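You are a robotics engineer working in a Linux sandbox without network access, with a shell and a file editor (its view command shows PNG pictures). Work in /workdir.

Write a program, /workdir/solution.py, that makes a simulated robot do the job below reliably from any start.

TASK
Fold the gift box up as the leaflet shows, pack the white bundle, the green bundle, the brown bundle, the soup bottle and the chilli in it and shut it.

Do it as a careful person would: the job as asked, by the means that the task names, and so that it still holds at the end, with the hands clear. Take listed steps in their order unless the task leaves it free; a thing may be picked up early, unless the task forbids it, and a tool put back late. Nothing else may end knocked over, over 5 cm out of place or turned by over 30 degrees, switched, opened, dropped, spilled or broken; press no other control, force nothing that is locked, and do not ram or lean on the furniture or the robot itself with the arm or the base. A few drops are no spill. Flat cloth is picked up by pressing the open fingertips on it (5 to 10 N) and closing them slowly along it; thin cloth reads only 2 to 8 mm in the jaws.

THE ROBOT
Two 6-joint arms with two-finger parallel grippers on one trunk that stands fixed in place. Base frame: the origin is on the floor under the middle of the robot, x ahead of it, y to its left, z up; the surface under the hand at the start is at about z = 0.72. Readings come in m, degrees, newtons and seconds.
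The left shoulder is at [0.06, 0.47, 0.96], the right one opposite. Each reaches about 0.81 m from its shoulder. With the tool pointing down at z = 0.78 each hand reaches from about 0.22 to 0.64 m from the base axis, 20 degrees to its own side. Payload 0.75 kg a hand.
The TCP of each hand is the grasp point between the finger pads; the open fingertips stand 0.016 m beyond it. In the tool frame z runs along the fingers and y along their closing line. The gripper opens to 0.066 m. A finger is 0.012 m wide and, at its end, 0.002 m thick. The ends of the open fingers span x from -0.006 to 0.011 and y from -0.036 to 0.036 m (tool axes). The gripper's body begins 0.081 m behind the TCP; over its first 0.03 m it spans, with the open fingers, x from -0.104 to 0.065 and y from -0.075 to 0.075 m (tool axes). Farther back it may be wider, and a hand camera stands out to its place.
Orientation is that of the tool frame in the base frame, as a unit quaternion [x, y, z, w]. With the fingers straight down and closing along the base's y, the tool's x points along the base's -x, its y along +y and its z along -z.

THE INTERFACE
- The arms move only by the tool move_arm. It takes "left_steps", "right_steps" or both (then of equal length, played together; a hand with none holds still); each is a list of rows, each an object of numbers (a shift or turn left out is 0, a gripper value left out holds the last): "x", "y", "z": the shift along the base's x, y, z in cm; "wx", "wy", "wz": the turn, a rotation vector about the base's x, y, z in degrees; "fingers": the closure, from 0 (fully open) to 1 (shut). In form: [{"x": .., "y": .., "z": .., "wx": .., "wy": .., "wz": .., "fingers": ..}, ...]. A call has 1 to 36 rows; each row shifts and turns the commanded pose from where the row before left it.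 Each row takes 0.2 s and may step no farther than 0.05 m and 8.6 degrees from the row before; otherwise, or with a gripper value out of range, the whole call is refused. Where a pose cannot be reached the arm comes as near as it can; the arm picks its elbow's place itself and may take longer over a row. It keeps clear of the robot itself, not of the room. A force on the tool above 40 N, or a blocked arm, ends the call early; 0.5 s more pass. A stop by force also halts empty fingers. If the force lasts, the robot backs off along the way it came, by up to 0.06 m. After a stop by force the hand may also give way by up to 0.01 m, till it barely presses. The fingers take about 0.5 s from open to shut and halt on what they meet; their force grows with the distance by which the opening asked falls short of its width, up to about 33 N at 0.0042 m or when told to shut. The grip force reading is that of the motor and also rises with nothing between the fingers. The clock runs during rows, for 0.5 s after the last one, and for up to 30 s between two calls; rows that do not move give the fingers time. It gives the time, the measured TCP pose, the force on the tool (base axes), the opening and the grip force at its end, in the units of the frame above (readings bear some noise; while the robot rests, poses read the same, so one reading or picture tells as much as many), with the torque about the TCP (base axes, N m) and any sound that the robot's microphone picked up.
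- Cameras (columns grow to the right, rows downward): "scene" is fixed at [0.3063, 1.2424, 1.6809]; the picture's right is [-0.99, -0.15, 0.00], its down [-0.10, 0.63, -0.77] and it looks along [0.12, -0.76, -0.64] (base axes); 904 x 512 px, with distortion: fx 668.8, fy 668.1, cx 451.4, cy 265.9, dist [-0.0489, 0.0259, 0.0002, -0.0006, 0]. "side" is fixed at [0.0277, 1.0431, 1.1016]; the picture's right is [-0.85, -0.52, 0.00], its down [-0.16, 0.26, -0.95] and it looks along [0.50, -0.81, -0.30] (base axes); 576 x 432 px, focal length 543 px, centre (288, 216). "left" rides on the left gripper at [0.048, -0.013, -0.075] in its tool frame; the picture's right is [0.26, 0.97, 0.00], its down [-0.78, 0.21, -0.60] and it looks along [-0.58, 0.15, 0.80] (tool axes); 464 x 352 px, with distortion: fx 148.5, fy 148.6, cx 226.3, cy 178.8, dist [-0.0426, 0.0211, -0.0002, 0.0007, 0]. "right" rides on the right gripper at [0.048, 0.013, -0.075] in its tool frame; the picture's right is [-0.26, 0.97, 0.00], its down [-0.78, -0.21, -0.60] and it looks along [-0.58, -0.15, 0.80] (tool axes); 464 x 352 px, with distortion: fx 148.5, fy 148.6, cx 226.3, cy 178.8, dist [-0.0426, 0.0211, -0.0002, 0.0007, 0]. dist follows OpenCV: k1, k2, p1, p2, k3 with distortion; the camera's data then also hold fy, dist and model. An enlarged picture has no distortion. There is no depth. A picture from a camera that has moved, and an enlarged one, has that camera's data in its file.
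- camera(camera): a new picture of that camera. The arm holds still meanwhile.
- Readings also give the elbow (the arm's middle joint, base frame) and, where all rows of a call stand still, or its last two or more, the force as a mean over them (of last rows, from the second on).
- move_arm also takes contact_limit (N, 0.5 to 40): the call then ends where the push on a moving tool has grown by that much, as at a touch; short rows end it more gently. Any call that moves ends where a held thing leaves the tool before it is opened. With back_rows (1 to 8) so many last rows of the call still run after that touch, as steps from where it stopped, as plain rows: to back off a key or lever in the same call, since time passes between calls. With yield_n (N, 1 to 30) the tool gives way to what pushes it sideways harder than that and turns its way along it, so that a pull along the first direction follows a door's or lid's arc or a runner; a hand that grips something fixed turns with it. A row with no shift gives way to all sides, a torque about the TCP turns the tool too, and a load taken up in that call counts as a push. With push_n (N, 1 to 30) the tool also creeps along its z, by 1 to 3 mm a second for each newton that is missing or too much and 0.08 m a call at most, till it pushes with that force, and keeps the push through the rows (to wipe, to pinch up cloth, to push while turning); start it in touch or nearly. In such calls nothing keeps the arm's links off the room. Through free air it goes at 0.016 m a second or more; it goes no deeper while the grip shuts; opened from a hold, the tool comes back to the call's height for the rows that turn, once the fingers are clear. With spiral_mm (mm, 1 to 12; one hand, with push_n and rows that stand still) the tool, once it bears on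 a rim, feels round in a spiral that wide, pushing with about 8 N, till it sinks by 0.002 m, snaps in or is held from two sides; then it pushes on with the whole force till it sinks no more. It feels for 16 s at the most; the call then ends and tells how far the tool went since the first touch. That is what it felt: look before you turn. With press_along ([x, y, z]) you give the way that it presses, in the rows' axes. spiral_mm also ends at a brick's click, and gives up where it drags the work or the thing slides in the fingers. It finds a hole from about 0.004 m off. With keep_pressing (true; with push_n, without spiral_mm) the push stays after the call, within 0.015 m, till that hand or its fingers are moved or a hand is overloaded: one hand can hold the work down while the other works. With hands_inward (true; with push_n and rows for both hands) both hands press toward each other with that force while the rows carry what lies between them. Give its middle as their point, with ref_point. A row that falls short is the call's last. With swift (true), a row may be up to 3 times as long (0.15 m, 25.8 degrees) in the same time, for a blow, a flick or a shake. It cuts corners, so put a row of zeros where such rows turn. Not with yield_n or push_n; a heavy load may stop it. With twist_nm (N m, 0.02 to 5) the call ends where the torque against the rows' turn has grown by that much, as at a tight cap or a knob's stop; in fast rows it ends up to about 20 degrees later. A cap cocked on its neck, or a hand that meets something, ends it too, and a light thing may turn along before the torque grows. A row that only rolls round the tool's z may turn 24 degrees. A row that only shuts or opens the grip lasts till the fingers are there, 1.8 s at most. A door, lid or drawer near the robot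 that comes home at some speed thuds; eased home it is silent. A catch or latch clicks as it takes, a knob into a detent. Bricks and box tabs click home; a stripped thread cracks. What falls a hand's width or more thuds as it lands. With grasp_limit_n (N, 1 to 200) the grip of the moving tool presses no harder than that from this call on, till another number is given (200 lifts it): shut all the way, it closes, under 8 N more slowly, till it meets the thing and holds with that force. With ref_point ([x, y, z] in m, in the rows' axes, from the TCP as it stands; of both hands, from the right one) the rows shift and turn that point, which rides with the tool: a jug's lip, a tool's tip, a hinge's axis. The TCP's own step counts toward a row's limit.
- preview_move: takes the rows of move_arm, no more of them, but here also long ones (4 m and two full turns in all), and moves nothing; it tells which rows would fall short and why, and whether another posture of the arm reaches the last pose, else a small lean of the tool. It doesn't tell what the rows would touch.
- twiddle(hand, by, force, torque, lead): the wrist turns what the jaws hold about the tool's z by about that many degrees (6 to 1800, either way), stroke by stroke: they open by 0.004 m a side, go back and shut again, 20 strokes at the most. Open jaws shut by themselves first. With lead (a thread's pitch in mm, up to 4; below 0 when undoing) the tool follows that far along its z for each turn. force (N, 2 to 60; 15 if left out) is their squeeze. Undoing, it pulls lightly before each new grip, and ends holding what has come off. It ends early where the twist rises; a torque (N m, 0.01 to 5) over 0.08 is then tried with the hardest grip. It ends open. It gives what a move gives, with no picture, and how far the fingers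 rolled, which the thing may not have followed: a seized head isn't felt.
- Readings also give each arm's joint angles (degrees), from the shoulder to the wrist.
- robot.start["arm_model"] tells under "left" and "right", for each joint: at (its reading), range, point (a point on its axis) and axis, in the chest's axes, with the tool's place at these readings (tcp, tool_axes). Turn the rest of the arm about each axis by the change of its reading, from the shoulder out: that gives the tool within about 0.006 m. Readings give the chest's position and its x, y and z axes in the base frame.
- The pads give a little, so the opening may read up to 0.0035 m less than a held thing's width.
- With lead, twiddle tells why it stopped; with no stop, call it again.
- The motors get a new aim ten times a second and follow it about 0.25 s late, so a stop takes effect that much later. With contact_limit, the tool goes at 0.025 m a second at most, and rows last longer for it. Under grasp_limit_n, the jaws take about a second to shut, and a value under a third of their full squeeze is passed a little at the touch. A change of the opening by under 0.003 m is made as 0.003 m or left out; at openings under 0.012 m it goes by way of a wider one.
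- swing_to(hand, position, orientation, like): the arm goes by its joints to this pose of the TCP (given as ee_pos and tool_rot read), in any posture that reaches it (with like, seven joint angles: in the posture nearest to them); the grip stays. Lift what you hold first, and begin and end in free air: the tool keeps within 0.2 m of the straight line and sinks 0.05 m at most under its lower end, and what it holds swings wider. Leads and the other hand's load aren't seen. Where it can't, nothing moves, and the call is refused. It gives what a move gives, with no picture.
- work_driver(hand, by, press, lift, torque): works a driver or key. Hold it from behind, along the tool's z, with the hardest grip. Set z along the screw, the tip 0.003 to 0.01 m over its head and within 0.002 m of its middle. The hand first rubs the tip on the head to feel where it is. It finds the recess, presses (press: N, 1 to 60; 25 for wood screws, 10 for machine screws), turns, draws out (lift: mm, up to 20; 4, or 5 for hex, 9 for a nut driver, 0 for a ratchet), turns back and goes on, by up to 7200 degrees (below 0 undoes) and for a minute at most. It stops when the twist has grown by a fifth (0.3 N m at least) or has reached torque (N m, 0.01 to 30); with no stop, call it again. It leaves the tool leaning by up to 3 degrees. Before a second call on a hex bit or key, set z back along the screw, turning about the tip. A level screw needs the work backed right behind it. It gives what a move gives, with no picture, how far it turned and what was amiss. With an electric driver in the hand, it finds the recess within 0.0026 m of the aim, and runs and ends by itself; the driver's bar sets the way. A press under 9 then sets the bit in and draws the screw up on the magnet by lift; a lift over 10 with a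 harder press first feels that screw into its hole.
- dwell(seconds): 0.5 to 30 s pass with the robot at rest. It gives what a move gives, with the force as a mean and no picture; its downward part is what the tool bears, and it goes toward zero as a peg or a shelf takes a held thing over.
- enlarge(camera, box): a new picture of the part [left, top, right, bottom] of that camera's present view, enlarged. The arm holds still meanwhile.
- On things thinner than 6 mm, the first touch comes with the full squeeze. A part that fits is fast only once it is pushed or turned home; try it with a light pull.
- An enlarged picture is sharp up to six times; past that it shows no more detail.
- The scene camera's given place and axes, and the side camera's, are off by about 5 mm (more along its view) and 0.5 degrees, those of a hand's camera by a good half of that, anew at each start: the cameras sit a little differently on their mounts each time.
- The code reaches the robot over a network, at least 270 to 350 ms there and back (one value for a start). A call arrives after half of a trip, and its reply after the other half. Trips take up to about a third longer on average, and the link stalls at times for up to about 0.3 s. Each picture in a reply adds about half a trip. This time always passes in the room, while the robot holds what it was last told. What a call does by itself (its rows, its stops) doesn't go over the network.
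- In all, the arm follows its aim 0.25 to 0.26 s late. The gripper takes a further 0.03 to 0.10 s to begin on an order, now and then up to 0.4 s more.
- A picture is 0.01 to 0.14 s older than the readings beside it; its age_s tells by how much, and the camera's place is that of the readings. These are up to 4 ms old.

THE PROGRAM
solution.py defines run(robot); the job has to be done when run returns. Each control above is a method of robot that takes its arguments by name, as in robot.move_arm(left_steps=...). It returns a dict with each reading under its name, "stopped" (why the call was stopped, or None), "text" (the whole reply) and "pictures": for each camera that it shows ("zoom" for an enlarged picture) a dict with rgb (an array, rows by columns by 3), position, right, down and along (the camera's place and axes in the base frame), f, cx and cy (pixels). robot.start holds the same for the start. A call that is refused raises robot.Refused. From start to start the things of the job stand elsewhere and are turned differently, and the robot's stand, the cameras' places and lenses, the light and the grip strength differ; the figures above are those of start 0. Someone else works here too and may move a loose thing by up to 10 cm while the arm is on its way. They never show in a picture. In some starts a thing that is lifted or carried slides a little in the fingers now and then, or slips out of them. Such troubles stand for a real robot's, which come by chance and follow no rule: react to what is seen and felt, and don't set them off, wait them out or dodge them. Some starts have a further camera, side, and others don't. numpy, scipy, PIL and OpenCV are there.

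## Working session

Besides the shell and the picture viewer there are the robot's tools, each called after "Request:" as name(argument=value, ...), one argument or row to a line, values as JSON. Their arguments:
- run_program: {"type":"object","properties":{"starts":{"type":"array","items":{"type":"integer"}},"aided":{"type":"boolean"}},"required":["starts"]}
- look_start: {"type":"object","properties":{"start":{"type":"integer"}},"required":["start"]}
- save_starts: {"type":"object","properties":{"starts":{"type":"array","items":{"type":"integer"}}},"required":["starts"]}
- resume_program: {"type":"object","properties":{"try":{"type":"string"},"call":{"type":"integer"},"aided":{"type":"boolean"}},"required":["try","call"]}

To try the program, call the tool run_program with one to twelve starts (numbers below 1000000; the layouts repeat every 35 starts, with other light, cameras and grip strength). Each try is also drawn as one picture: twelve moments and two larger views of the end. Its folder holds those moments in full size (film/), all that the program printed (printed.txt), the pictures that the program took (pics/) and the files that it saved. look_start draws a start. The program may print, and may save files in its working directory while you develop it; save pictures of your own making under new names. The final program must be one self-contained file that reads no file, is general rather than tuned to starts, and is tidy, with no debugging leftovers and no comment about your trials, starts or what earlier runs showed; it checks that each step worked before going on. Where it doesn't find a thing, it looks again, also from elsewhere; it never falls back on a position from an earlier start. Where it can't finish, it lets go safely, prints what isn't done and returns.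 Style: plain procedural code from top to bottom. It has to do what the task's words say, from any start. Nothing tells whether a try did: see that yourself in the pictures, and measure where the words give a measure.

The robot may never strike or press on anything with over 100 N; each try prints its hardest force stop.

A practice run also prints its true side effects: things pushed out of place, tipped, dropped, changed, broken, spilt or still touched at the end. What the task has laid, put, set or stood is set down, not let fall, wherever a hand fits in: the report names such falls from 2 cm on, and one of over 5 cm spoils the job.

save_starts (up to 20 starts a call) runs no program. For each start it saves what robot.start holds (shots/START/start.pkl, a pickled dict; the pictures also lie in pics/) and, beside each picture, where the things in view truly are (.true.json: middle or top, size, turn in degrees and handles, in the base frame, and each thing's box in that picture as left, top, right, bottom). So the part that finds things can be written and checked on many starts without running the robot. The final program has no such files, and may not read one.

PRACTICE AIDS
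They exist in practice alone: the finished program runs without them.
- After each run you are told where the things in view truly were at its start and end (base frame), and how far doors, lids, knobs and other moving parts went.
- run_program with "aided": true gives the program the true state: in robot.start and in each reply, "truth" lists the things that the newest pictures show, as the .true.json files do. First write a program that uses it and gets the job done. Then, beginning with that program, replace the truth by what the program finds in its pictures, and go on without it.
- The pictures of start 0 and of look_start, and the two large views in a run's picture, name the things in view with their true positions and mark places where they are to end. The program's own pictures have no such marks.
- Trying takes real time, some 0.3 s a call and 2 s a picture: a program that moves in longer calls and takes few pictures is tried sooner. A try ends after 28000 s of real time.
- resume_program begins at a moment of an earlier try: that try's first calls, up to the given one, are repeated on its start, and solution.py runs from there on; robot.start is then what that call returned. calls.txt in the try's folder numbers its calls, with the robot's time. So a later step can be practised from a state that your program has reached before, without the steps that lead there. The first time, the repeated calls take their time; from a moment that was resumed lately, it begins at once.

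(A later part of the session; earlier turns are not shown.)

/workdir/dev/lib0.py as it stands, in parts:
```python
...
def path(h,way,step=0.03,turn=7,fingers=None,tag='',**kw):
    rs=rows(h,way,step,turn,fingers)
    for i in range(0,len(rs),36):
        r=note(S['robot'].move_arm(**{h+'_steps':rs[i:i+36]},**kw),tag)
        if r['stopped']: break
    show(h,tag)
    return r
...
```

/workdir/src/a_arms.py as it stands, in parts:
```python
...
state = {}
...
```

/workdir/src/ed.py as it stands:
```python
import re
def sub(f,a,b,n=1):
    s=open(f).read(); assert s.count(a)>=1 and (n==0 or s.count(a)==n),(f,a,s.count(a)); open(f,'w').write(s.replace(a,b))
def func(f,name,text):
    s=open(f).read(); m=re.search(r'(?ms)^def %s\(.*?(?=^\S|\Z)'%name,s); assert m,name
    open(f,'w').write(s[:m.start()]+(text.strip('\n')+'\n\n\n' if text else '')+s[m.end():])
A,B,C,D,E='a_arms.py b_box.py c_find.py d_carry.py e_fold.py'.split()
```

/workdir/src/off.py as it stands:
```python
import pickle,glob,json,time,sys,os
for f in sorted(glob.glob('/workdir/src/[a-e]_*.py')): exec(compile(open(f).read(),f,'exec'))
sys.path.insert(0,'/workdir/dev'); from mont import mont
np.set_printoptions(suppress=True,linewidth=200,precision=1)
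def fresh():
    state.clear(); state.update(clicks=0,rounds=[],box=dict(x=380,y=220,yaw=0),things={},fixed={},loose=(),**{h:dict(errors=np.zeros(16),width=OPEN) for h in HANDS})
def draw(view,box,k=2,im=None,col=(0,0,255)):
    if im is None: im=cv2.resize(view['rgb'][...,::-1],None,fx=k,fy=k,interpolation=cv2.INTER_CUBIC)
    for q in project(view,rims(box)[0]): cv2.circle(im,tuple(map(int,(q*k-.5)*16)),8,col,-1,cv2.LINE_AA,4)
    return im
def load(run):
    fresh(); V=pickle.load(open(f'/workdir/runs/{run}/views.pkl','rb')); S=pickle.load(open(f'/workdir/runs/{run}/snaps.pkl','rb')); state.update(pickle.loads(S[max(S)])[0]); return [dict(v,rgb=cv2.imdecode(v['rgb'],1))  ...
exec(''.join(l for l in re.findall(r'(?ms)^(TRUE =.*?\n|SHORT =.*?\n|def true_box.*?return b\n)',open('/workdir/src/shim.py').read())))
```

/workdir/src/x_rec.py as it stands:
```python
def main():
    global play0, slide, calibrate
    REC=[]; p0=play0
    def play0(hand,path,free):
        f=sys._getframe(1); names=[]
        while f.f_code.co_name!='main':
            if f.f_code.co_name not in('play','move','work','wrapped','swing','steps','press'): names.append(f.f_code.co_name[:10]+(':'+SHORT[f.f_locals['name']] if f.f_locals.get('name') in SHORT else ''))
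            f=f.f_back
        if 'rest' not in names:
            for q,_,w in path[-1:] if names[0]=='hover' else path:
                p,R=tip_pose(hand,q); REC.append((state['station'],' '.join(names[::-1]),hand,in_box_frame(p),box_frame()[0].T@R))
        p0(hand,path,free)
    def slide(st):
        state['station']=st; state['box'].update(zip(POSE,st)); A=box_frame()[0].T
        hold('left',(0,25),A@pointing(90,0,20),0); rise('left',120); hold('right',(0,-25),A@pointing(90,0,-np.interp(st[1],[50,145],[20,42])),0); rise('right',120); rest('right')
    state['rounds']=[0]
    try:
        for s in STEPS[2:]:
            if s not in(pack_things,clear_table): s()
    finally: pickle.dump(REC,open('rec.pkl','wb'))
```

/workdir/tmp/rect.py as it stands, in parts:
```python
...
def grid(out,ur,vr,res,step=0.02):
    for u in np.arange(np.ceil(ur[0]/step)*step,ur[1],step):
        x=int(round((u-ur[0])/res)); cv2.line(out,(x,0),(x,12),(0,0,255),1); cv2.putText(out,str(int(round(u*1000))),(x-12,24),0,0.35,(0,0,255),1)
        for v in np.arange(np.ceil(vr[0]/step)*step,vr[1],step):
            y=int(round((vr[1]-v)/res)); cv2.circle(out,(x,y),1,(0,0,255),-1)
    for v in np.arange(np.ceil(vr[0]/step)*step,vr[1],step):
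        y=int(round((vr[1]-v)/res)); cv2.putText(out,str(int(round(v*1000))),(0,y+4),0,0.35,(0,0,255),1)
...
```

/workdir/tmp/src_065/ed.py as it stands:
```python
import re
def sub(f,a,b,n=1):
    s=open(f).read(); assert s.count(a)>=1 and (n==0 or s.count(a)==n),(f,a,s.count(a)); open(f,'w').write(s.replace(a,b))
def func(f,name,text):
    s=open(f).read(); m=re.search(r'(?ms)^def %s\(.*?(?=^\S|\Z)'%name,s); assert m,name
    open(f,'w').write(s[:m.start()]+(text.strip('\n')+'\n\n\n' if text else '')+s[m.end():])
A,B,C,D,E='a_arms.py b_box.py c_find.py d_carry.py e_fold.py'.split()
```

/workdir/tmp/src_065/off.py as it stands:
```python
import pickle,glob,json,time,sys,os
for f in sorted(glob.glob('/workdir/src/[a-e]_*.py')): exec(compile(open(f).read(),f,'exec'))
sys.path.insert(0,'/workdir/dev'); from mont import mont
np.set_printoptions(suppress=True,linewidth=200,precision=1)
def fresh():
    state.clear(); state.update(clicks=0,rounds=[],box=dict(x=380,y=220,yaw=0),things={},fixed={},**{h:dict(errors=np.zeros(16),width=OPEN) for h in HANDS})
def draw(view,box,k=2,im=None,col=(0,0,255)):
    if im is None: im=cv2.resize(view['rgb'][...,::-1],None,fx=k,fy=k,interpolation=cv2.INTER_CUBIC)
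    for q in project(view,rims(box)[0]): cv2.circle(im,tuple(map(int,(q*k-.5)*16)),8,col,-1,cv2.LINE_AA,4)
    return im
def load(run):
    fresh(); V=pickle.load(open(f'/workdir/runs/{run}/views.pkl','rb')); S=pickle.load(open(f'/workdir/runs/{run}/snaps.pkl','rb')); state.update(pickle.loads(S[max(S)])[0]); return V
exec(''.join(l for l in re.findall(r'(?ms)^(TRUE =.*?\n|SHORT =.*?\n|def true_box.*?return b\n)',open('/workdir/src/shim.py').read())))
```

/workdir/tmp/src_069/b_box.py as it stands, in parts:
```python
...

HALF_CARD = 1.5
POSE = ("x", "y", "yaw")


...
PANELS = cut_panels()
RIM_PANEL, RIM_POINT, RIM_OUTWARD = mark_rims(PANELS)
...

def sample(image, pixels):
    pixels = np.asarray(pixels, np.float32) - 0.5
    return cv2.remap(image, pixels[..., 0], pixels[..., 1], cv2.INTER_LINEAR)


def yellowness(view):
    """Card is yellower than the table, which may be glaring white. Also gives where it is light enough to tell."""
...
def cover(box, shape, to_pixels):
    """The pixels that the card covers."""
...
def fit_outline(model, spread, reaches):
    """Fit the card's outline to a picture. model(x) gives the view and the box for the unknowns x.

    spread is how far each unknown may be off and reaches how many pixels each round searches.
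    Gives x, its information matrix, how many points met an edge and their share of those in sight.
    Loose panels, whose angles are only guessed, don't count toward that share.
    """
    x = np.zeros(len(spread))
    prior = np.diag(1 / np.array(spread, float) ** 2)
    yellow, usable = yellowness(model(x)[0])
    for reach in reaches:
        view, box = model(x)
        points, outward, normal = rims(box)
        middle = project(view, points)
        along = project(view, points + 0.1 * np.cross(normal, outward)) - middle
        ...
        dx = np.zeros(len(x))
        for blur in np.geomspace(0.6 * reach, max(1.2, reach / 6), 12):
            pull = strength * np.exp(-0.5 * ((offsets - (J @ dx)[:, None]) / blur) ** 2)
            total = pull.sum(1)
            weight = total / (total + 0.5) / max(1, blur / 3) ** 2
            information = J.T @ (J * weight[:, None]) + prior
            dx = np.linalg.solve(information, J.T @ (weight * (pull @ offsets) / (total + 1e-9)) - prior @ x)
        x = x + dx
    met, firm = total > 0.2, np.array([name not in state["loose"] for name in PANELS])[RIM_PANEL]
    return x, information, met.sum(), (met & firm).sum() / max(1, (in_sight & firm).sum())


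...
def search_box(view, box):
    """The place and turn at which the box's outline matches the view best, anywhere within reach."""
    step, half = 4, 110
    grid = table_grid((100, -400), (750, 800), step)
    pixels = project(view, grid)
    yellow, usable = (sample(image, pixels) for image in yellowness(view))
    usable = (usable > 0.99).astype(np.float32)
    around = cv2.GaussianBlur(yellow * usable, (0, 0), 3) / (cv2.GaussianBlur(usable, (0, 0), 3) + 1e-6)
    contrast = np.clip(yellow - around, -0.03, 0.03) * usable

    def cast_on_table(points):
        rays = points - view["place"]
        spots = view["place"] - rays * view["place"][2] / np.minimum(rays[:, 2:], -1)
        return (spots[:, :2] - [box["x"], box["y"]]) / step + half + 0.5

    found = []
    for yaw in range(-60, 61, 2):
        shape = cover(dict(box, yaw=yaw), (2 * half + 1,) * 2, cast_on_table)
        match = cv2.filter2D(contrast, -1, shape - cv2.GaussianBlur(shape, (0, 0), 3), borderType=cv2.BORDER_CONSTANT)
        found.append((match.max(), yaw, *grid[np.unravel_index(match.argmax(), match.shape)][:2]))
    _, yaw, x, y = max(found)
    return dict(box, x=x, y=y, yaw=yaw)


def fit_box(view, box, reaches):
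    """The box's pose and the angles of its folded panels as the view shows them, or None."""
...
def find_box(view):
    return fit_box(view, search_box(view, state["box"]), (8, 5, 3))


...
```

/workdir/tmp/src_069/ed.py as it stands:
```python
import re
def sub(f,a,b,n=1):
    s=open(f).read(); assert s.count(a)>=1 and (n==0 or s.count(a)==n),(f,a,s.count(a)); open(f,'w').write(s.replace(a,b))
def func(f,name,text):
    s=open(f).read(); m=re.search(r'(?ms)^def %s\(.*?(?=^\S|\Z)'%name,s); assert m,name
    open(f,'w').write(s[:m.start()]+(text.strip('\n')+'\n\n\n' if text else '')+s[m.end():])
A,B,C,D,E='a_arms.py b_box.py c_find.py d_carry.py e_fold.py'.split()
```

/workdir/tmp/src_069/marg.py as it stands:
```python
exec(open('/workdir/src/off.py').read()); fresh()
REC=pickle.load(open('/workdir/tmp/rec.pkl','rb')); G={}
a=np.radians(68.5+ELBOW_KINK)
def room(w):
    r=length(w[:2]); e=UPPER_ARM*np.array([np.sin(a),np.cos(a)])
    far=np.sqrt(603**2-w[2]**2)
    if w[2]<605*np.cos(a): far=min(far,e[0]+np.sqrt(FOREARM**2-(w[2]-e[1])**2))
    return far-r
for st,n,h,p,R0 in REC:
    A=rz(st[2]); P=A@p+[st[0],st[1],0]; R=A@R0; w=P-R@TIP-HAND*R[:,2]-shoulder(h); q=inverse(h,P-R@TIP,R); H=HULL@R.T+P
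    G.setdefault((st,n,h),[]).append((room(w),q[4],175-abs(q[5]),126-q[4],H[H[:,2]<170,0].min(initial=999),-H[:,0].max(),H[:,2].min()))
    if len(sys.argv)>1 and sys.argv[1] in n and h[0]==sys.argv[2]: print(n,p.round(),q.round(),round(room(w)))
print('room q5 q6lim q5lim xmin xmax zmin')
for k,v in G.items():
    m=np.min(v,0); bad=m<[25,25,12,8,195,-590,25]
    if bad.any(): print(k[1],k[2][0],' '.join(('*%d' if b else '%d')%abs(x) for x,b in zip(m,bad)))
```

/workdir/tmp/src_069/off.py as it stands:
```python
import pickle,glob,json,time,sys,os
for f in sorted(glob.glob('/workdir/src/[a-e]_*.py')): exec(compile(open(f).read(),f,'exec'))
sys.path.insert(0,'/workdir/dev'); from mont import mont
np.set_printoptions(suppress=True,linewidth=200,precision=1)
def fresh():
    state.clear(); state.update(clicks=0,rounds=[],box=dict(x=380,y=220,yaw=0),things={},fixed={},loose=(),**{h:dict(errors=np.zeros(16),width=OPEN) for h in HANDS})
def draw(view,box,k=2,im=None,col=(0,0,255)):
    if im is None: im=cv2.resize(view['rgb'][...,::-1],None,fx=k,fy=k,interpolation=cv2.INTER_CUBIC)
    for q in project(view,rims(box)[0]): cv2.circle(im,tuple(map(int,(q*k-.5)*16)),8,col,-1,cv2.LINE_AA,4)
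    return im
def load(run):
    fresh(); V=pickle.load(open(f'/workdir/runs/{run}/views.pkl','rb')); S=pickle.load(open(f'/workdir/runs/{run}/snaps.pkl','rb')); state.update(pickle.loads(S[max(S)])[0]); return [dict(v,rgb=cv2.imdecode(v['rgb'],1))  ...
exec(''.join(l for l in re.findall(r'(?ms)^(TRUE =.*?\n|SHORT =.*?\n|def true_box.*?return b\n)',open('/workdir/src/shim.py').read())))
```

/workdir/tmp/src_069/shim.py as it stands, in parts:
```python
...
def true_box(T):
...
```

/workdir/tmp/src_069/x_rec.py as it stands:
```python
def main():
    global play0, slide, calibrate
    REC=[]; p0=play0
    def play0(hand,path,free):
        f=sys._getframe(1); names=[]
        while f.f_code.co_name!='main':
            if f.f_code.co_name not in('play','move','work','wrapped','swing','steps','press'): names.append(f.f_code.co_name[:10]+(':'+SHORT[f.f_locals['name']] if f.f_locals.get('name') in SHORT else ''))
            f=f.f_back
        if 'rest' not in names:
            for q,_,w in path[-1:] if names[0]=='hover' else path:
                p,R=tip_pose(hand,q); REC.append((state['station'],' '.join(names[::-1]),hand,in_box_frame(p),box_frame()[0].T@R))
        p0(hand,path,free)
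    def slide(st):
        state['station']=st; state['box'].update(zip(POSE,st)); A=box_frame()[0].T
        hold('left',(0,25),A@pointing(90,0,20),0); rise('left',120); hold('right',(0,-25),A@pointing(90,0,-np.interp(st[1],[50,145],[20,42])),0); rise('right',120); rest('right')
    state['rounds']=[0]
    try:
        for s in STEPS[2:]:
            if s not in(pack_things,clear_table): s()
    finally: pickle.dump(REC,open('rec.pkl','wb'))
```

```bash
cd /workdir/src && nproc && cat > t8.py <<'EOF'
# box finder benchmark: fit from the prior and search from scratch on logged views
exec(open('/workdir/src/off.py').read())
from multiprocessing import Pool
cv2.setNumThreads(1)
def one(run):
    try: V=load(run); S=pickle.load(open(f'/workdir/runs/{run}/snaps.pkl','rb'))
    except Exception as e: return []
    out=[]
    global fit_outline
    f0=fit_outline; Q=[0]
    def fit_outline(*a): r=f0(*a); Q[0]=r; return r
    V=[v for v in V if not any(k in v['tag'] for k in('survey','look_at','calib','lid_is'))]
    for v in V[::2]:
        st=pickle.loads(S[v['n']])[0]; state.update(st); after=dict(st['box']); state['box']=dict(v['prior'])
        a=fit_box(v,v['prior'],(12,5,3)); qa=Q[0][2:]
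        b=find_box(v); qb=Q[0][2:]; sd=np.sqrt(np.diag(np.linalg.inv(Q[0][1])))[:3]
        ref=a or v['prior']
        out.append((run,v['n'],v['tag'],a is not None,qa,None if b is None else float(np.hypot(b['x']-ref['x'],b['y']-ref['y'])),qb,sd))
    fit_outline=f0
    return out
runs=[os.path.basename(d) for d in sorted(glob.glob('/workdir/runs/06[89]_*'))]
R=sum(Pool(4).map(one,runs,1),[])
pickle.dump(R,open('/workdir/tmp/R.pkl','wb'))
print(len(R),'fit fails',sum(not r[3] for r in R),'search none',sum(r[5] is None for r in R),'search false',sum(r[5] is not None and r[5]>6 for r in R))
for r in R:
    if not r[3] or (r[5] or 0)>6: print(r[0],r[1],r[2],r[3],'%d/%.2f'%r[4],r[5] and round(r[5]),'%d/%.2f'%r[6],r[7])
print('share pct',np.percentile([r[4][1]*100 for r in R],[0,1,2,5,10,50]))
EOF
time OMP_NUM_THREADS=1 python3 t8.py
```

```text
2
637 fit fails 28 search none 31 search false 2
068_start11 235 slide:6 False 118/0.72 None 118/0.72 [0.2 0.3 0.1]
068_start11 318 slide:6 False 118/0.73 None 118/0.73 [0.2 0.3 0.1]
068_start11 326 hold:2 False 117/0.72 None 118/0.72 [0.2 0.3 0.1]
068_start11 539 twist_ear:12 False 86/0.74 None 61/0.34 [0.3 1.2 0.1]
068_start11 595 slide:6 False 152/0.70 None 150/0.73 [0.2 0.3 0.1]
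068_start11 623 slide:6 False 149/0.72 None 144/0.73 [0.3 0.3 0.1]
068_start11 631 hold:2 False 144/0.72 None 144/0.71 [0.2 0.3 0.1]
068_start11 646 slide:6 False 140/0.72 None 144/0.73 [0.3 0.3 0.1]
068_start11 855 aim_into_:2 False 30/0.81 None 30/0.81 [1.2 0.2 0.2]
069_start15 618 hold_wall:4 False 144/0.64 None 144/0.64 [0.4 0.3 0.1]
069_start15 625 hold_wall:4 False 106/0.47 None 105/0.47 [0.3 0.2 0.1]
069_start15 651 hold:2 False 0/0.00 None 61/0.20 [0.8 1.6 0.8]
069_start15 657 hold:2 False 4/0.01 None 24/0.21 [3.5 1.2 0.9]
069_start15 672 hold:2 False 0/0.00 None 66/0.22 [0.8 1.4 0.7]
069_start15 678 hold:2 False 3/0.01 301 104/0.83 [0.5 1.  0.1]
069_start19 174 slide:6 False 125/0.74 None 125/0.74 [0.2 0.4 0.1]
069_start19 182 hold:2 False 121/0.74 None 121/0.74 [0.2 0.4 0.1]
069_start3 159 slide:6 False 115/0.74 None 116/0.74 [0.2 0.4 0.1]
069_start3 168 hold:2 False 119/0.72 None 119/0.72 [0.4 1.  0.2]
069_start35 193 slide:6 False 33/0.18 4 135/0.85 [0.2 0.3 0.1]
069_start35 463 slide:6 False 116/0.72 None 116/0.72 [0.4 0.4 0.1]
069_start35 471 hold:2 False 120/0.73 None 120/0.73 [0.4 0.4 0.1]
069_start35 486 slide:6 False 117/0.70 None 117/0.70 [0.4 0.4 0.1]
069_start35 495 hold:2 False 87/0.68 None 87/0.68 [0.5 0.3 0.1]
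069_start35 506 fold_up:4 False 89/0.62 None 87/0.61 [0.5 0.6 0.1]
069_start39 569 aim_into_:2 False 28/0.82 None 29/0.82 [0.9 0.3 0.2]
069_start39 584 bring:36 False 55/0.62 None 55/0.62 [0.5 0.2 0.2]
069_start39 591 bring:36 False 156/0.67 36 139/0.95 [0.2 0.6 0.1]
share pct [ 0.  62.1 71.2 77.2 85.2 98.9]
real	2m27.657s
user	4m44.310s
sys	0m1.396s
```

```bash
cd /workdir/src && cp -r /workdir/src /workdir/tmp/src_074 && cat > /tmp/e.py <<'EOF'
exec(open('ed.py').read())
sub(B,'''def sample(image, pixels):''','''def cast_on_table(view, points):
    """The spots (x, y) of the table that the view shows behind these points."""
    rays = points - view["place"]
    return (view["place"] - rays * view["place"][2] / np.minimum(rays[:, 2:], -1))[:, :2]


def sample(image, pixels):''')
sub(B,'''    Loose panels, whose angles are only guessed, don't count toward that share.
''','''    That share leaves out loose panels, whose angles are only guessed, and what may overhang the table.
''')
sub(B,'''    met, firm = total > 0.2, np.array([name not in state["loose"] for name in PANELS])[RIM_PANEL]
''','''    met, firm = total > 0.2, np.array([name not in state["loose"] for name in PANELS])[RIM_PANEL]
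    firm &= met | (cast_on_table(view, points)[:, 0] > TABLE_EDGE)
''')
sub(B,'''HALF_CARD = 1.5
''','''HALF_CARD = 1.5
TABLE_EDGE = 270  # the table begins at this x at the latest
''')
sub(B,'''    def cast_on_table(points):
        rays = points - view["place"]
        spots = view["place"] - rays * view["place"][2] / np.minimum(rays[:, 2:], -1)
        return (spots[:, :2] - [box["x"], box["y"]]) / step + half + 0.5

    found = []
    for yaw in range(-60, 61, 2):
        shape = cover(dict(box, yaw=yaw), (2 * half + 1,) * 2, cast_on_table)
        match = cv2.filter2D(contrast, -1, shape - cv2.GaussianBlur(shape, (0, 0), 3), borderType=cv2.BORDER_CONSTANT)
''','''    within_reach = (np.abs(grid[..., :2] - [400, 140]) < [180, 350]).all(-1)

    def to_cells(points):
        return (cast_on_table(view, points) - [box["x"], box["y"]]) / step + half + 0.5

    found = []
    for yaw in range(-60, 61, 2):
        shape = cover(dict(box, yaw=yaw), (2 * half + 1,) * 2, to_cells)
        shape -= cv2.GaussianBlur(shape, (0, 0), 3)
        match = cv2.filter2D(contrast, -1, shape, borderType=cv2.BORDER_CONSTANT) * within_reach
''')
sub(B,'''* usable

    within_reach''','''* usable
    within_reach''')
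EOF
python3 /tmp/e.py; sed -i 's/Pool(4)/Pool(2)/' t8.py; time OMP_NUM_THREADS=1 python3 t8.py; grep -n "^5[5-9][0-9]\|^60[0-9]" ../runs/069_start39/out.txt | cut -c1-150
```

```text
637 fit fails 11 search none 14 search false 1
068_start11 855 aim_into_:2 False 30/0.81 None 30/0.81 [1.2 0.2 0.2]
069_start15 618 hold_wall:4 False 144/0.67 None 144/0.67 [0.4 0.3 0.1]
069_start15 625 hold_wall:4 False 106/0.49 None 105/0.49 [0.3 0.2 0.1]
069_start15 651 hold:2 False 0/0.00 None 19/0.05 [5.1 3.1 1.5]
069_start15 657 hold:2 False 4/0.01 None 98/0.26 [1.3 1.3 0.8]
069_start15 672 hold:2 False 0/0.00 None 18/0.05 [5.5 3.5 1.6]
069_start15 678 hold:2 False 3/0.01 None 93/0.25 [1.3 1.4 0.9]
069_start35 193 slide:6 False 33/0.29 4 135/0.98 [0.2 0.3 0.1]
069_start39 569 aim_into_:2 False 28/0.82 None 29/0.82 [0.9 0.3 0.2]
069_start39 584 bring:36 False 55/0.62 None 55/0.62 [0.5 0.2 0.2]
069_start39 591 bring:36 False 156/0.67 36 139/0.95 [0.2 0.6 0.1]
share pct [ 0.  64.1 82.3 93.1 97.  99.1]
216:550 raise_lid:13 L(-50 273 107.3) e(0 0 -2) f(-1 5 6) w1.8 Ba18 Fl52
217:551 raise_lid:13 L(-51 213 177.8) e(-1 1 -2) f(0 3 7) w2.0 Ba44 Fl48 NBE86
218:552 raise_lid:13 L(-52 135 218.5) e(-2 1 -3) f(1 0 9) w1.8 Ba69 Fl25 NBE88
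219:554 raise_lid:17 L(-50 258 131.2) e(0 1 -2) f(0 0 2) w1.8 Ba32 Fl56 NBE85
220:555 raise_lid:18 L(-50 258 131.0) e(0 1 -2) f(-1 1 3) w54.5 Fl55
222:558 plan right white bundle [ 489. -553.  270.] [270.   0.   0.] [ 398. -107.  361.]
223:561 look_at_t:7 spot white bundle [ 0.2 -1.7  0. ] 0.30@8
224:565 take:8 R(88 -487 10.1) e(3 -1 1) f(0 0 -1) w22.7 FBE84
225:574 aim_into_:2 see r 130/0.81 [ -0.5 -32.1  -0. ] FBE81/84 Fl72/55
226:574 aim_into_:4 spot white bundle [-4.3  3.8  4.5] 0.05@8
227:576 ! ['stopped in row 5 (right hand): the held thing left the tool; the commanded pose is now the measured one']
228:578 set_down:6 R(1 -41 15.0) e(1 1 3) f(0 0 -3) w17.1 [394,-56,2,t0] Fl54 FS89 NBE84
229:582 look_at_t:7 spot white bundle [ 0.2 -0.2 -1.5] 0.25@4
230:592 bring:36 see r 132/0.87 [-2.2 -1.  -0.6] Fl58/54
231:592 plan right white bundle [ 392. -182.  180.] [360.   0.   0.] [ 398. -100.  361.]
232:595 look_at_t:7 spot white bundle [ 0.7 -1.2 -1. ] 0.30@8
233:599 take:8 R(-7 -123 8.1) e(1 2 -1) f(-1 -1 2) w22.5 [394,-52,2,t0]
234:603 aim_into_:2 see r 31/0.83 [ 0.9 -1.  -0.4] 
235:603 aim_into_:4 spot white bundle [1.7 0.8 5. ] 0.06@8
236:606 set_down:6 R(0 -39 11.9) e(0 3 0) f(0 0 0) w29.3 [394,-53,2,t0]
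real	2m28.360s
user	4m45.792s
sys	0m0.834s
```

```bash
cd /workdir/src && cat > t1.py <<'EOF'
exec(open('/workdir/src/off.py').read())
run=sys.argv[1]; V=load(run); S=pickle.load(open(f'/workdir/runs/{run}/snaps.pkl','rb'))
ims=[]
for v in V:
    if int(sys.argv[2])<=v['n']<=int(sys.argv[3]) and 'look' not in v['tag']:
        print(v['n'],v['tag'],{k:round(float(x)) for k,x in v['prior'].items() if k in('x','y','yaw','back','flap')})
        t=true_box(v['truth']); b=dict(v['prior'],x=t['x']+v['off'][0],y=t['y']+v['off'][1])
        y,u=yellowness(v)
        ims+=[draw(v,b,1),cv2.applyColorMap(np.clip((y+.15)*400*u,0,255).astype(np.uint8),cv2.COLORMAP_TURBO)]
ims=ims[:12]
while len(ims)%4: ims.append(ims[0]*0)
cv2.imwrite('/workdir/tmp/m.png',np.vstack([np.hstack(ims[i:i+4]) for i in range(0,len(ims),4)]))
EOF
python3 t1.py 069_start39 566 604; grep -h "aim_into_:2\|bring:36" ../runs/06[589]_*/out.txt | awk '{print $2,$5}' | tr '\n' ' ' | sed 's/aim_into_:2/A/g; s/bring:36/B/g'
```

```text
569 aim_into_:2 {'x': 397, 'y': -65, 'yaw': 1, 'flap': 63, 'back': 30}
573 aim_into_:2 {'x': 397, 'y': -65, 'yaw': 1, 'flap': 63, 'back': 30}
584 bring:36 {'x': 397, 'y': -95, 'yaw': 1, 'flap': 72, 'back': 39}
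588 bring:36 {'x': 397, 'y': -95, 'yaw': 1, 'flap': 72, 'back': 39}
591 bring:36 {'x': 397, 'y': -95, 'yaw': 1, 'flap': 72, 'back': 39}
603 aim_into_:2 {'x': 397, 'y': -58, 'yaw': 1, 'flap': 58, 'back': 33}
A 63/0.91 B 101/1.00 A 66/0.93 B 93/0.99 A 71/0.99 B 92/1.00 A 75/0.97 B 107/1.00 A 98/0.92 B 137/0.99 A 54/0.90 B 101/1.00 A 62/0.94 B 94/1.00 A 67/0.96 B 89/0.99 A 68/0.97 B 97/1.00 A 88/0.99 B 168/0.97 A 65/0.92 B 101/0.99 A 66/0.93 B 92/0.99 A 77/0.95 B 86/0.99 A 72/0.90 B 98/1.00 A 107/0.94 B 154/0.99 A 61/0.91 B 101/1.00 A 61/0.91 B 96/1.00 A 61/0.94 B 91/1.00 A 59/0.89 B 98/1.00 A 86/0.98 B 143/0.99 A 59/0.91 B 100/1.00 A 57/0.92 B 93/0.99 A 60/0.92 B 98/1.00 A 61/0.94 B 101/1.00 A 108/0.83 B 141/0.99 A 60/0.91 B 102/0.99 A 62/0.93 B 94/1.00 A 67/0.94 B 93/0.99 A 64/0.85 B 107/1.00 A 76/0.88 B 106/0.99 A 95/0.97 B 147/0.98 A 55/0.88 B 101/0.99 A 56/0.93 B 92/0.99 A 57/0.93 B 89/0.99 A 49/0.86 B 82/1.00 A 88/1.00 B 129/1.00 A 198/0.82 B 102/1.00 A 45/0.92 B 95/0.99 A 52/0.91 B 85/0.99 A 51/0.96 B 78/1.00 A 90/1.00 B 135/1.00 A 66/0.88 B 103/1.00 A 66/0.98 B 93/0.99 A 70/0.98 B 86/0.99 A 81/1.00 B 117/0.99 A 58/1.00 B 118/1.00 A 65/0.90 B 100/1.00 A 61/0.95 B 95/1.00 A 59/0.93 B 86/0.99 A 59/1.00 B 83/1.00 A 80/1.00 B 116/1.00 A 57/0.88 B 101/1.00 A 59/0.90 B 91/1.00 A 63/0.98 B 84/0.99 A 52/0.88 B 87/1.00 A 86/1.00 B 126/1.00 A 61/0.90 B 101/1.00 A 58/0.93 B 96/1.00 A 60/0.97 B 84/1.00 A 56/0.96 B 83/1.00 A 83/1.00 B 114/1.00 A 60/0.89 B 103/1.00 A 57/0.92 B 94/1.00 A 58/0.95 B 86/0.98 A 55/1.00 B 84/1.00 A 103/0.90 B 127/0.98 A 33/0.82 B 102/0.99 A 38/0.86 B 100/1.00 A 48/0.91 B 95/0.99 A 53/0.91 B 87/1.00 A 51/0.98 B 79/1.00 A 88/1.00 B 128/1.00 A 52/0.87 B 102/0.99 A 57/0.93 B 93/0.99 A 62/0.97 B 85/1.00 A 55/1.00 B 88/1.00 A 83/1.00 B 128/1.00 A 64/0.90 B 100/0.99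 A 59/0.93 B 94/0.99 A 62/0.97 B 87/0.99 A 57/0.96 B 85/1.00 A 86/1.00 B 126/1.00 A 68/0.90 B 102/1.00 A 64/0.92 B 91/0.99 A 67/0.98 B 84/1.00 A 62/0.97 B 86/1.00 A 118/0.94 B 141/1.00 A 53/0.88 B 100/0.99 A 46/0.90 B 93/0.99 A 52/0.93 B 91/0.99 A 50/0.96 B 79/1.00 A 86/1.00 B 119/1.00 A 130/0.81 B 132/0.87 A 31/0.83 B 100/1.00 A 51/0.93 B 94/0.99 A 56/0.93 B 88/1.00 A 56/1.00 B 91/0.97 A 90/0.86 B 133/1.00 A 50/0.88 B 101/0.99 A 49/0.91 B 93/0.99 A 54/0.93 B 92/0.99 A 47/0.84 B 79/1.00 A 92/1.00 B 127/1.00 A 56/0.89 B 104/1.00 A 59/0.92 B 92/0.99 A 62/0.94 B 89/1.00 A 51/0.86 B 87/1.00 A 87/1.00 B 131/1.00 
```

View /workdir/tmp/m.png

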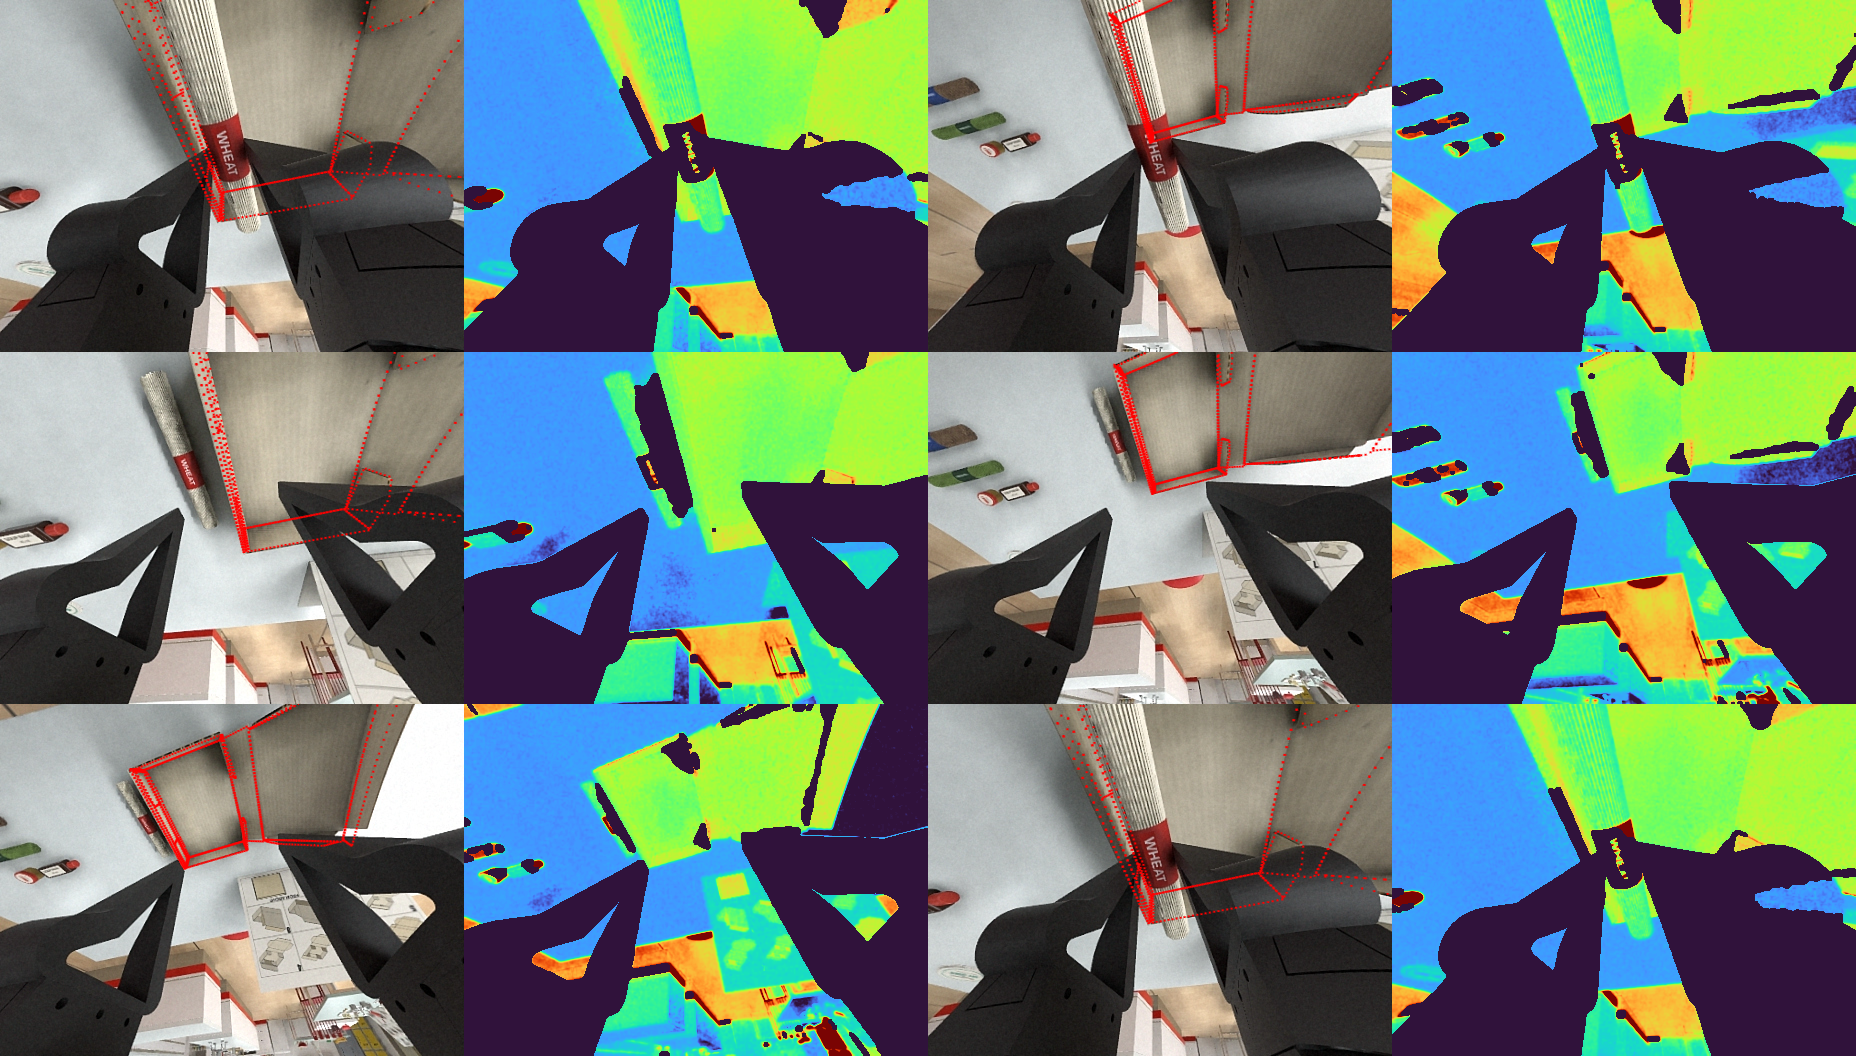

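```bash
cd /workdir/src && grep -n "robot's body\|TROUBLE" ../runs/069_start17/out.txt | cut -c1-260; grep -h "robot's body" ../runs/06[589]_*/out.txt | wc -l;  grep -B3 -A3 "robot's body" ../runs/069_start17/out.txt | head -20 | cut -c1-200; grep -l "out of reach" ../runs/06[589]_*/out.txt; grep -h "out of reach" ../runs/06[589]_*/out.txt | cut -c1-200
```

```text
256:673 ! ["left hand out of reach, approached as far as the arm can: row 1 (row 1: the arm would meet the robot's body; short by 0.005 m and 0.0 degrees)"]
258:TROUBLE 673 Trouble('the left arm was stopped on its way') raise_wings_and_flap:1361 pry:1142 work:292 move:287 play:1612 play:256 
269:695 ! ["left hand out of reach, approached as far as the arm can: row 1 (row 1: the arm would meet the robot's body; short by 0.004 m and 0.0 degrees)"]
271:TROUBLE 695 Trouble('the left arm was stopped on its way') raise_wings_and_flap:1361 pry:1142 work:292 move:287 play:1612 play:256 
282:717 ! ["left hand out of reach, approached as far as the arm can: row 1 (row 1: the arm would meet the robot's body; short by 0.004 m and 0.0 degrees)"]
284:TROUBLE 717 Trouble('the left arm was stopped on its way') raise_wings_and_flap:1361 pry:1142 work:292 move:287 play:1612 play:256 
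6
670 pry:19 L(-120 239 1.5) e(-1 -1 0) f(0 0 0) w56.2 [379,-60,1,t0]
671 pry:20 L(-119 239 1.6) e(0 0 1) f(0 -1 -23) w56.2 
672 pry:21 L(-119 239 1.5) e(1 0 1) f(1 -1 -23) w50.8 [378,-60,2,t0]
673 ! ["left hand out of reach, approached as far as the arm can: row 1 (row 1: the arm would meet the robot's body; short by 0.005 m and 0.0 degrees)"]
673 pry:25 L(-119 239 1.5) e(0 0 0) f(0 0 0) w50.8 
TROUBLE 673 Trouble('the left arm was stopped on its way') raise_wings_and_flap:1361 pry:1142 work:292 move:287 play:1612 play:256 
674 let_go:5 L(-119 239 1.5) e(0 0 1) f(0 0 -2) w50.8 
--
692 pry:19 L(-118 240 3.3) e(1 0 2) f(1 -1 -4) w56.8 
693 pry:20 L(-118 241 1.4) e(0 1 -1) f(0 0 -19) w56.8 
694 pry:21 L(-117 241 1.6) e(1 1 -1) f(0 0 -19) w52.3 [378,-60,2,t0]
695 ! ["left hand out of reach, approached as far as the arm can: row 1 (row 1: the arm would meet the robot's body; short by 0.004 m and 0.0 degrees)"]
695 pry:25 L(-117 241 1.5) e(0 0 0) f(0 0 0) w52.3 
TROUBLE 695 Trouble('the left arm was stopped on its way') raise_wings_and_flap:1361 pry:1142 work:292 move:287 play:1612 play:256 
696 let_go:5 L(-117 241 1.5) e(0 0 1) f(0 0 -2) w52.3 
--
714 pry:19 L(-119 240 1.5) e(0 0 0) f(0 0 0) w56.0 
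715 pry:20 L(-119 240 1.6) e(0 0 1) f(0 -1 -23) w55.8 
716 pry:21 L(-118 239 1.6) e(1 0 1) f(0 -1 -23) w51.0 [377,-60,1,t0]
717 ! ["left hand out of reach, approached as far as the arm can: row 1 (row 1: the arm would meet the robot's body; short by 0.004 m and 0.0 degrees)"]
../runs/069_start17/out.txt
../runs/069_start3/out.txt
673 ! ["left hand out of reach, approached as far as the arm can: row 1 (row 1: the arm would meet the robot's body; short by 0.005 m and 0.0 degrees)"]
695 ! ["left hand out of reach, approached as far as the arm can: row 1 (row 1: the arm would meet the robot's body; short by 0.004 m and 0.0 degrees)"]
717 ! ["left hand out of reach, approached as far as the arm can: row 1 (row 1: the arm would meet the robot's body; short by 0.004 m and 0.0 degrees)"]
418 ! ["left hand out of reach, approached as far as the arm can: row 8 (row 8: the arm would meet the robot's body; short by 0.005 m and 0.0 degrees)"]
427 ! ["left hand out of reach, approached as far as the arm can: row 30 (row 30: the arm would meet the robot's body; short by 0.005 m and 2.0 degrees)"]
436 ! ["left hand out of reach, approached as far as the arm can: row 30 (row 30: the arm would meet the robot's body; short by 0.004 m and 2.0 degrees)"]
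```

```bash
cd /workdir/src && ./mk x_rec.py; python3 dry.py 9; python3 marg.py; cat ../runs/074_start15/out.txt | cut -c1-170
```

```text
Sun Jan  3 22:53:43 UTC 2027
9 DONE 415 t962 {'x': 399, 'y': 111, 'yaw': 15, 'Fr': 0, 'To': 0, 'In': 0, 'Ba': 0, 'FS': 0, 'FFE': 0, 'NS': 0, 'NBE': 0, 'NFE': 0}
room q5 q6lim q5lim xmin xmax zmin
pry_sides slide hold r *4 35 106 83 332 482 26
pry_sides slide rise r *4 35 106 81 332 482 26
pry_sides pry:FS hover l 47 76 119 49 999 *611 188
pry_sides pry:FS l *23 27 116 52 384 *621 52
pry_sides pry:NS l 103 32 119 50 *184 422 52
raise_side fold_up:NS push_over:NS l 150 27 26 79 *190 439 80
raise_side fold_up:FS push_over:FS l 46 43 47 62 347 *597 80
turn_front twist_ear:FFE r *22 61 61 53 383 574 126
raise_wing pry:FW hover l 47 76 116 49 999 *595 188
raise_wing pry:FW l *22 25 114 52 372 *605 50
raise_wing pry:NW l 126 26 112 52 *184 417 50
raise_wing hold r *24 38 38 78 279 430 34
raise_wing:NW fold_up:NW push_over:NW l 199 *21 46 83 204 442 80
raise_wing:FW rise r *24 38 36 74 279 429 34
shut_lid push_lid_o l 136 50 103 56 329 515 *16
558 roll_inne:13 R(60 -64 42.7) e(0 2 0) f(1 0 -5) w49.0 [383,-26,0,t0] Fr90 To66 In36 FS88 FBE84 FFE91 NS88 NBE83
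559 roll_inne:16 R(61 -62 21.8) e(1 2 2) f(1 1 -7) w39.4 To98 In40 FS90 FFE90 NS90
560 roll_inne:19 R(61 -61 19.9) e(1 2 2) f(1 1 -7) w39.7 In41
561 roll_inne:19 R(61 -61 17.4) e(1 2 1) f(1 1 -7) w39.7 In43
562 roll_inne:19 R(61 -62 16.8) e(1 2 3) f(1 1 -7) w39.7 In44
563 roll_inne:19 R(61 -61 14.5) e(1 2 3) f(1 1 -7) w39.7 In45
564 ! ['stopped in row 6 (right hand): the held thing left the tool; the commanded pose is now the measured one']
565 roll_inne:20 R(61 -67 4.9) e(1 2 2) f(0 0 -6) w30.1 In60
566 roll_inne:22 R(57 -73 5.6) e(-3 6 2) f(0 -1 -1) w27.0 [381,-30,-1,t0] Fr89 To96 In64
567 <lambda>:0 R(57 -73 5.6) e(-3 6 2) f(0 -1 -1) w26.7 In65
568 roll_inne:26 R(57 -74 6.9) e(-3 5 2) f(0 -1 1) w26.4 [380,-31,-2,t1] To95 In66 Ba1
wait 3 25.7 13.0 To93 In69
570 roll_inne:26 R(57 -75 9.0) e(-3 4 4) f(0 -1 1) w25.4 [381,-31,-2,t2] To92 Ba2
wait 3 23.2 12.6 To87 In78
572 roll_inne:26 R(59 -75 9.7) e(-1 4 5) f(0 -1 0) w21.7 [382,-31,-1,t2] To84 In81
wait 3 21.4 12.6 To83 In83
574 roll_inne:26 R(61 -76 10.4) e(1 3 5) f(0 0 1) w21.1 [383,-31,-1,t1] Ba1
wait 3 20.8 13.3 To82 In84
576 roll_inne:26 R(62 -78 10.2) e(2 1 5) f(0 0 -1) w17.7 [384,-32,-1,t1] To77 In93
wait 3 17.4 12.2 [385,-32,-1,t1] To76 In94
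578 roll_inne:26 R(62 -76 11.8) e(2 3 7) f(0 0 1) w17.0 [384,-29,-1,t1]
wait 3 15.5 12.4 To74 In98
580 roll_inne:26 R(61 -79 9.1) e(1 0 4) f(0 0 -3) w13.6 [384,-31,-1,t1] To71 In103 Ba-1
wait 3 13.6 12.3 [384,-30,-1,t1] Fr90 In104
582 roll_inne:26 R(62 -79 8.5) e(2 0 4) f(0 0 -3) w13.0 [384,-30,0,t0]
wait 3 8.7 13.0 [384,-29,0,t0] In109
584 roll_inne:28 R(62 -79 8.2) e(2 0 3) f(0 0 -3) w8.7 
588 hold_wall:4 see l 253/0.99 [ 0.6 -1.6  0.6] 
590 hold_wall:6 L(-66 -82 59.0) e(2 -3 5) f(0 0 -6) w0.0 [384,-28,0,t0] To72 NFE90
591 hold_wall:8 L(-66 -82 58.7) e(0 0 1) f(0 1 -10) w0.0 In108 FBE83
592 lock_fron:6 R(61 -77 7.2) e(2 0 2) f(0 0 -2) w9.3 [384,-28,-1,t0] To80 In100
593 ! ['heard: click, click']
593 lock_fron:7 L(-67 -80 57.5) e(0 1 1) f(1 -2 -21) w0.0 
594 lock_fron:8 R(61 -75 7.2) e(2 2 2) f(-1 -1 -1) w13.3 To83 In96
596 lock_fron:14 R(61 -75 7.1) e(2 2 2) f(-1 -1 -1) w30.1 
DONE 597 t1416 {'x': 384, 'y': -28, 'yaw': -1, 'Fr': 90, 'To': 83, 'In': 96, 'FS': 90, 'FBE': 83, 'FFE': 90, 'NS': 90, 'NBE': 83, 'NFE': 90}
```

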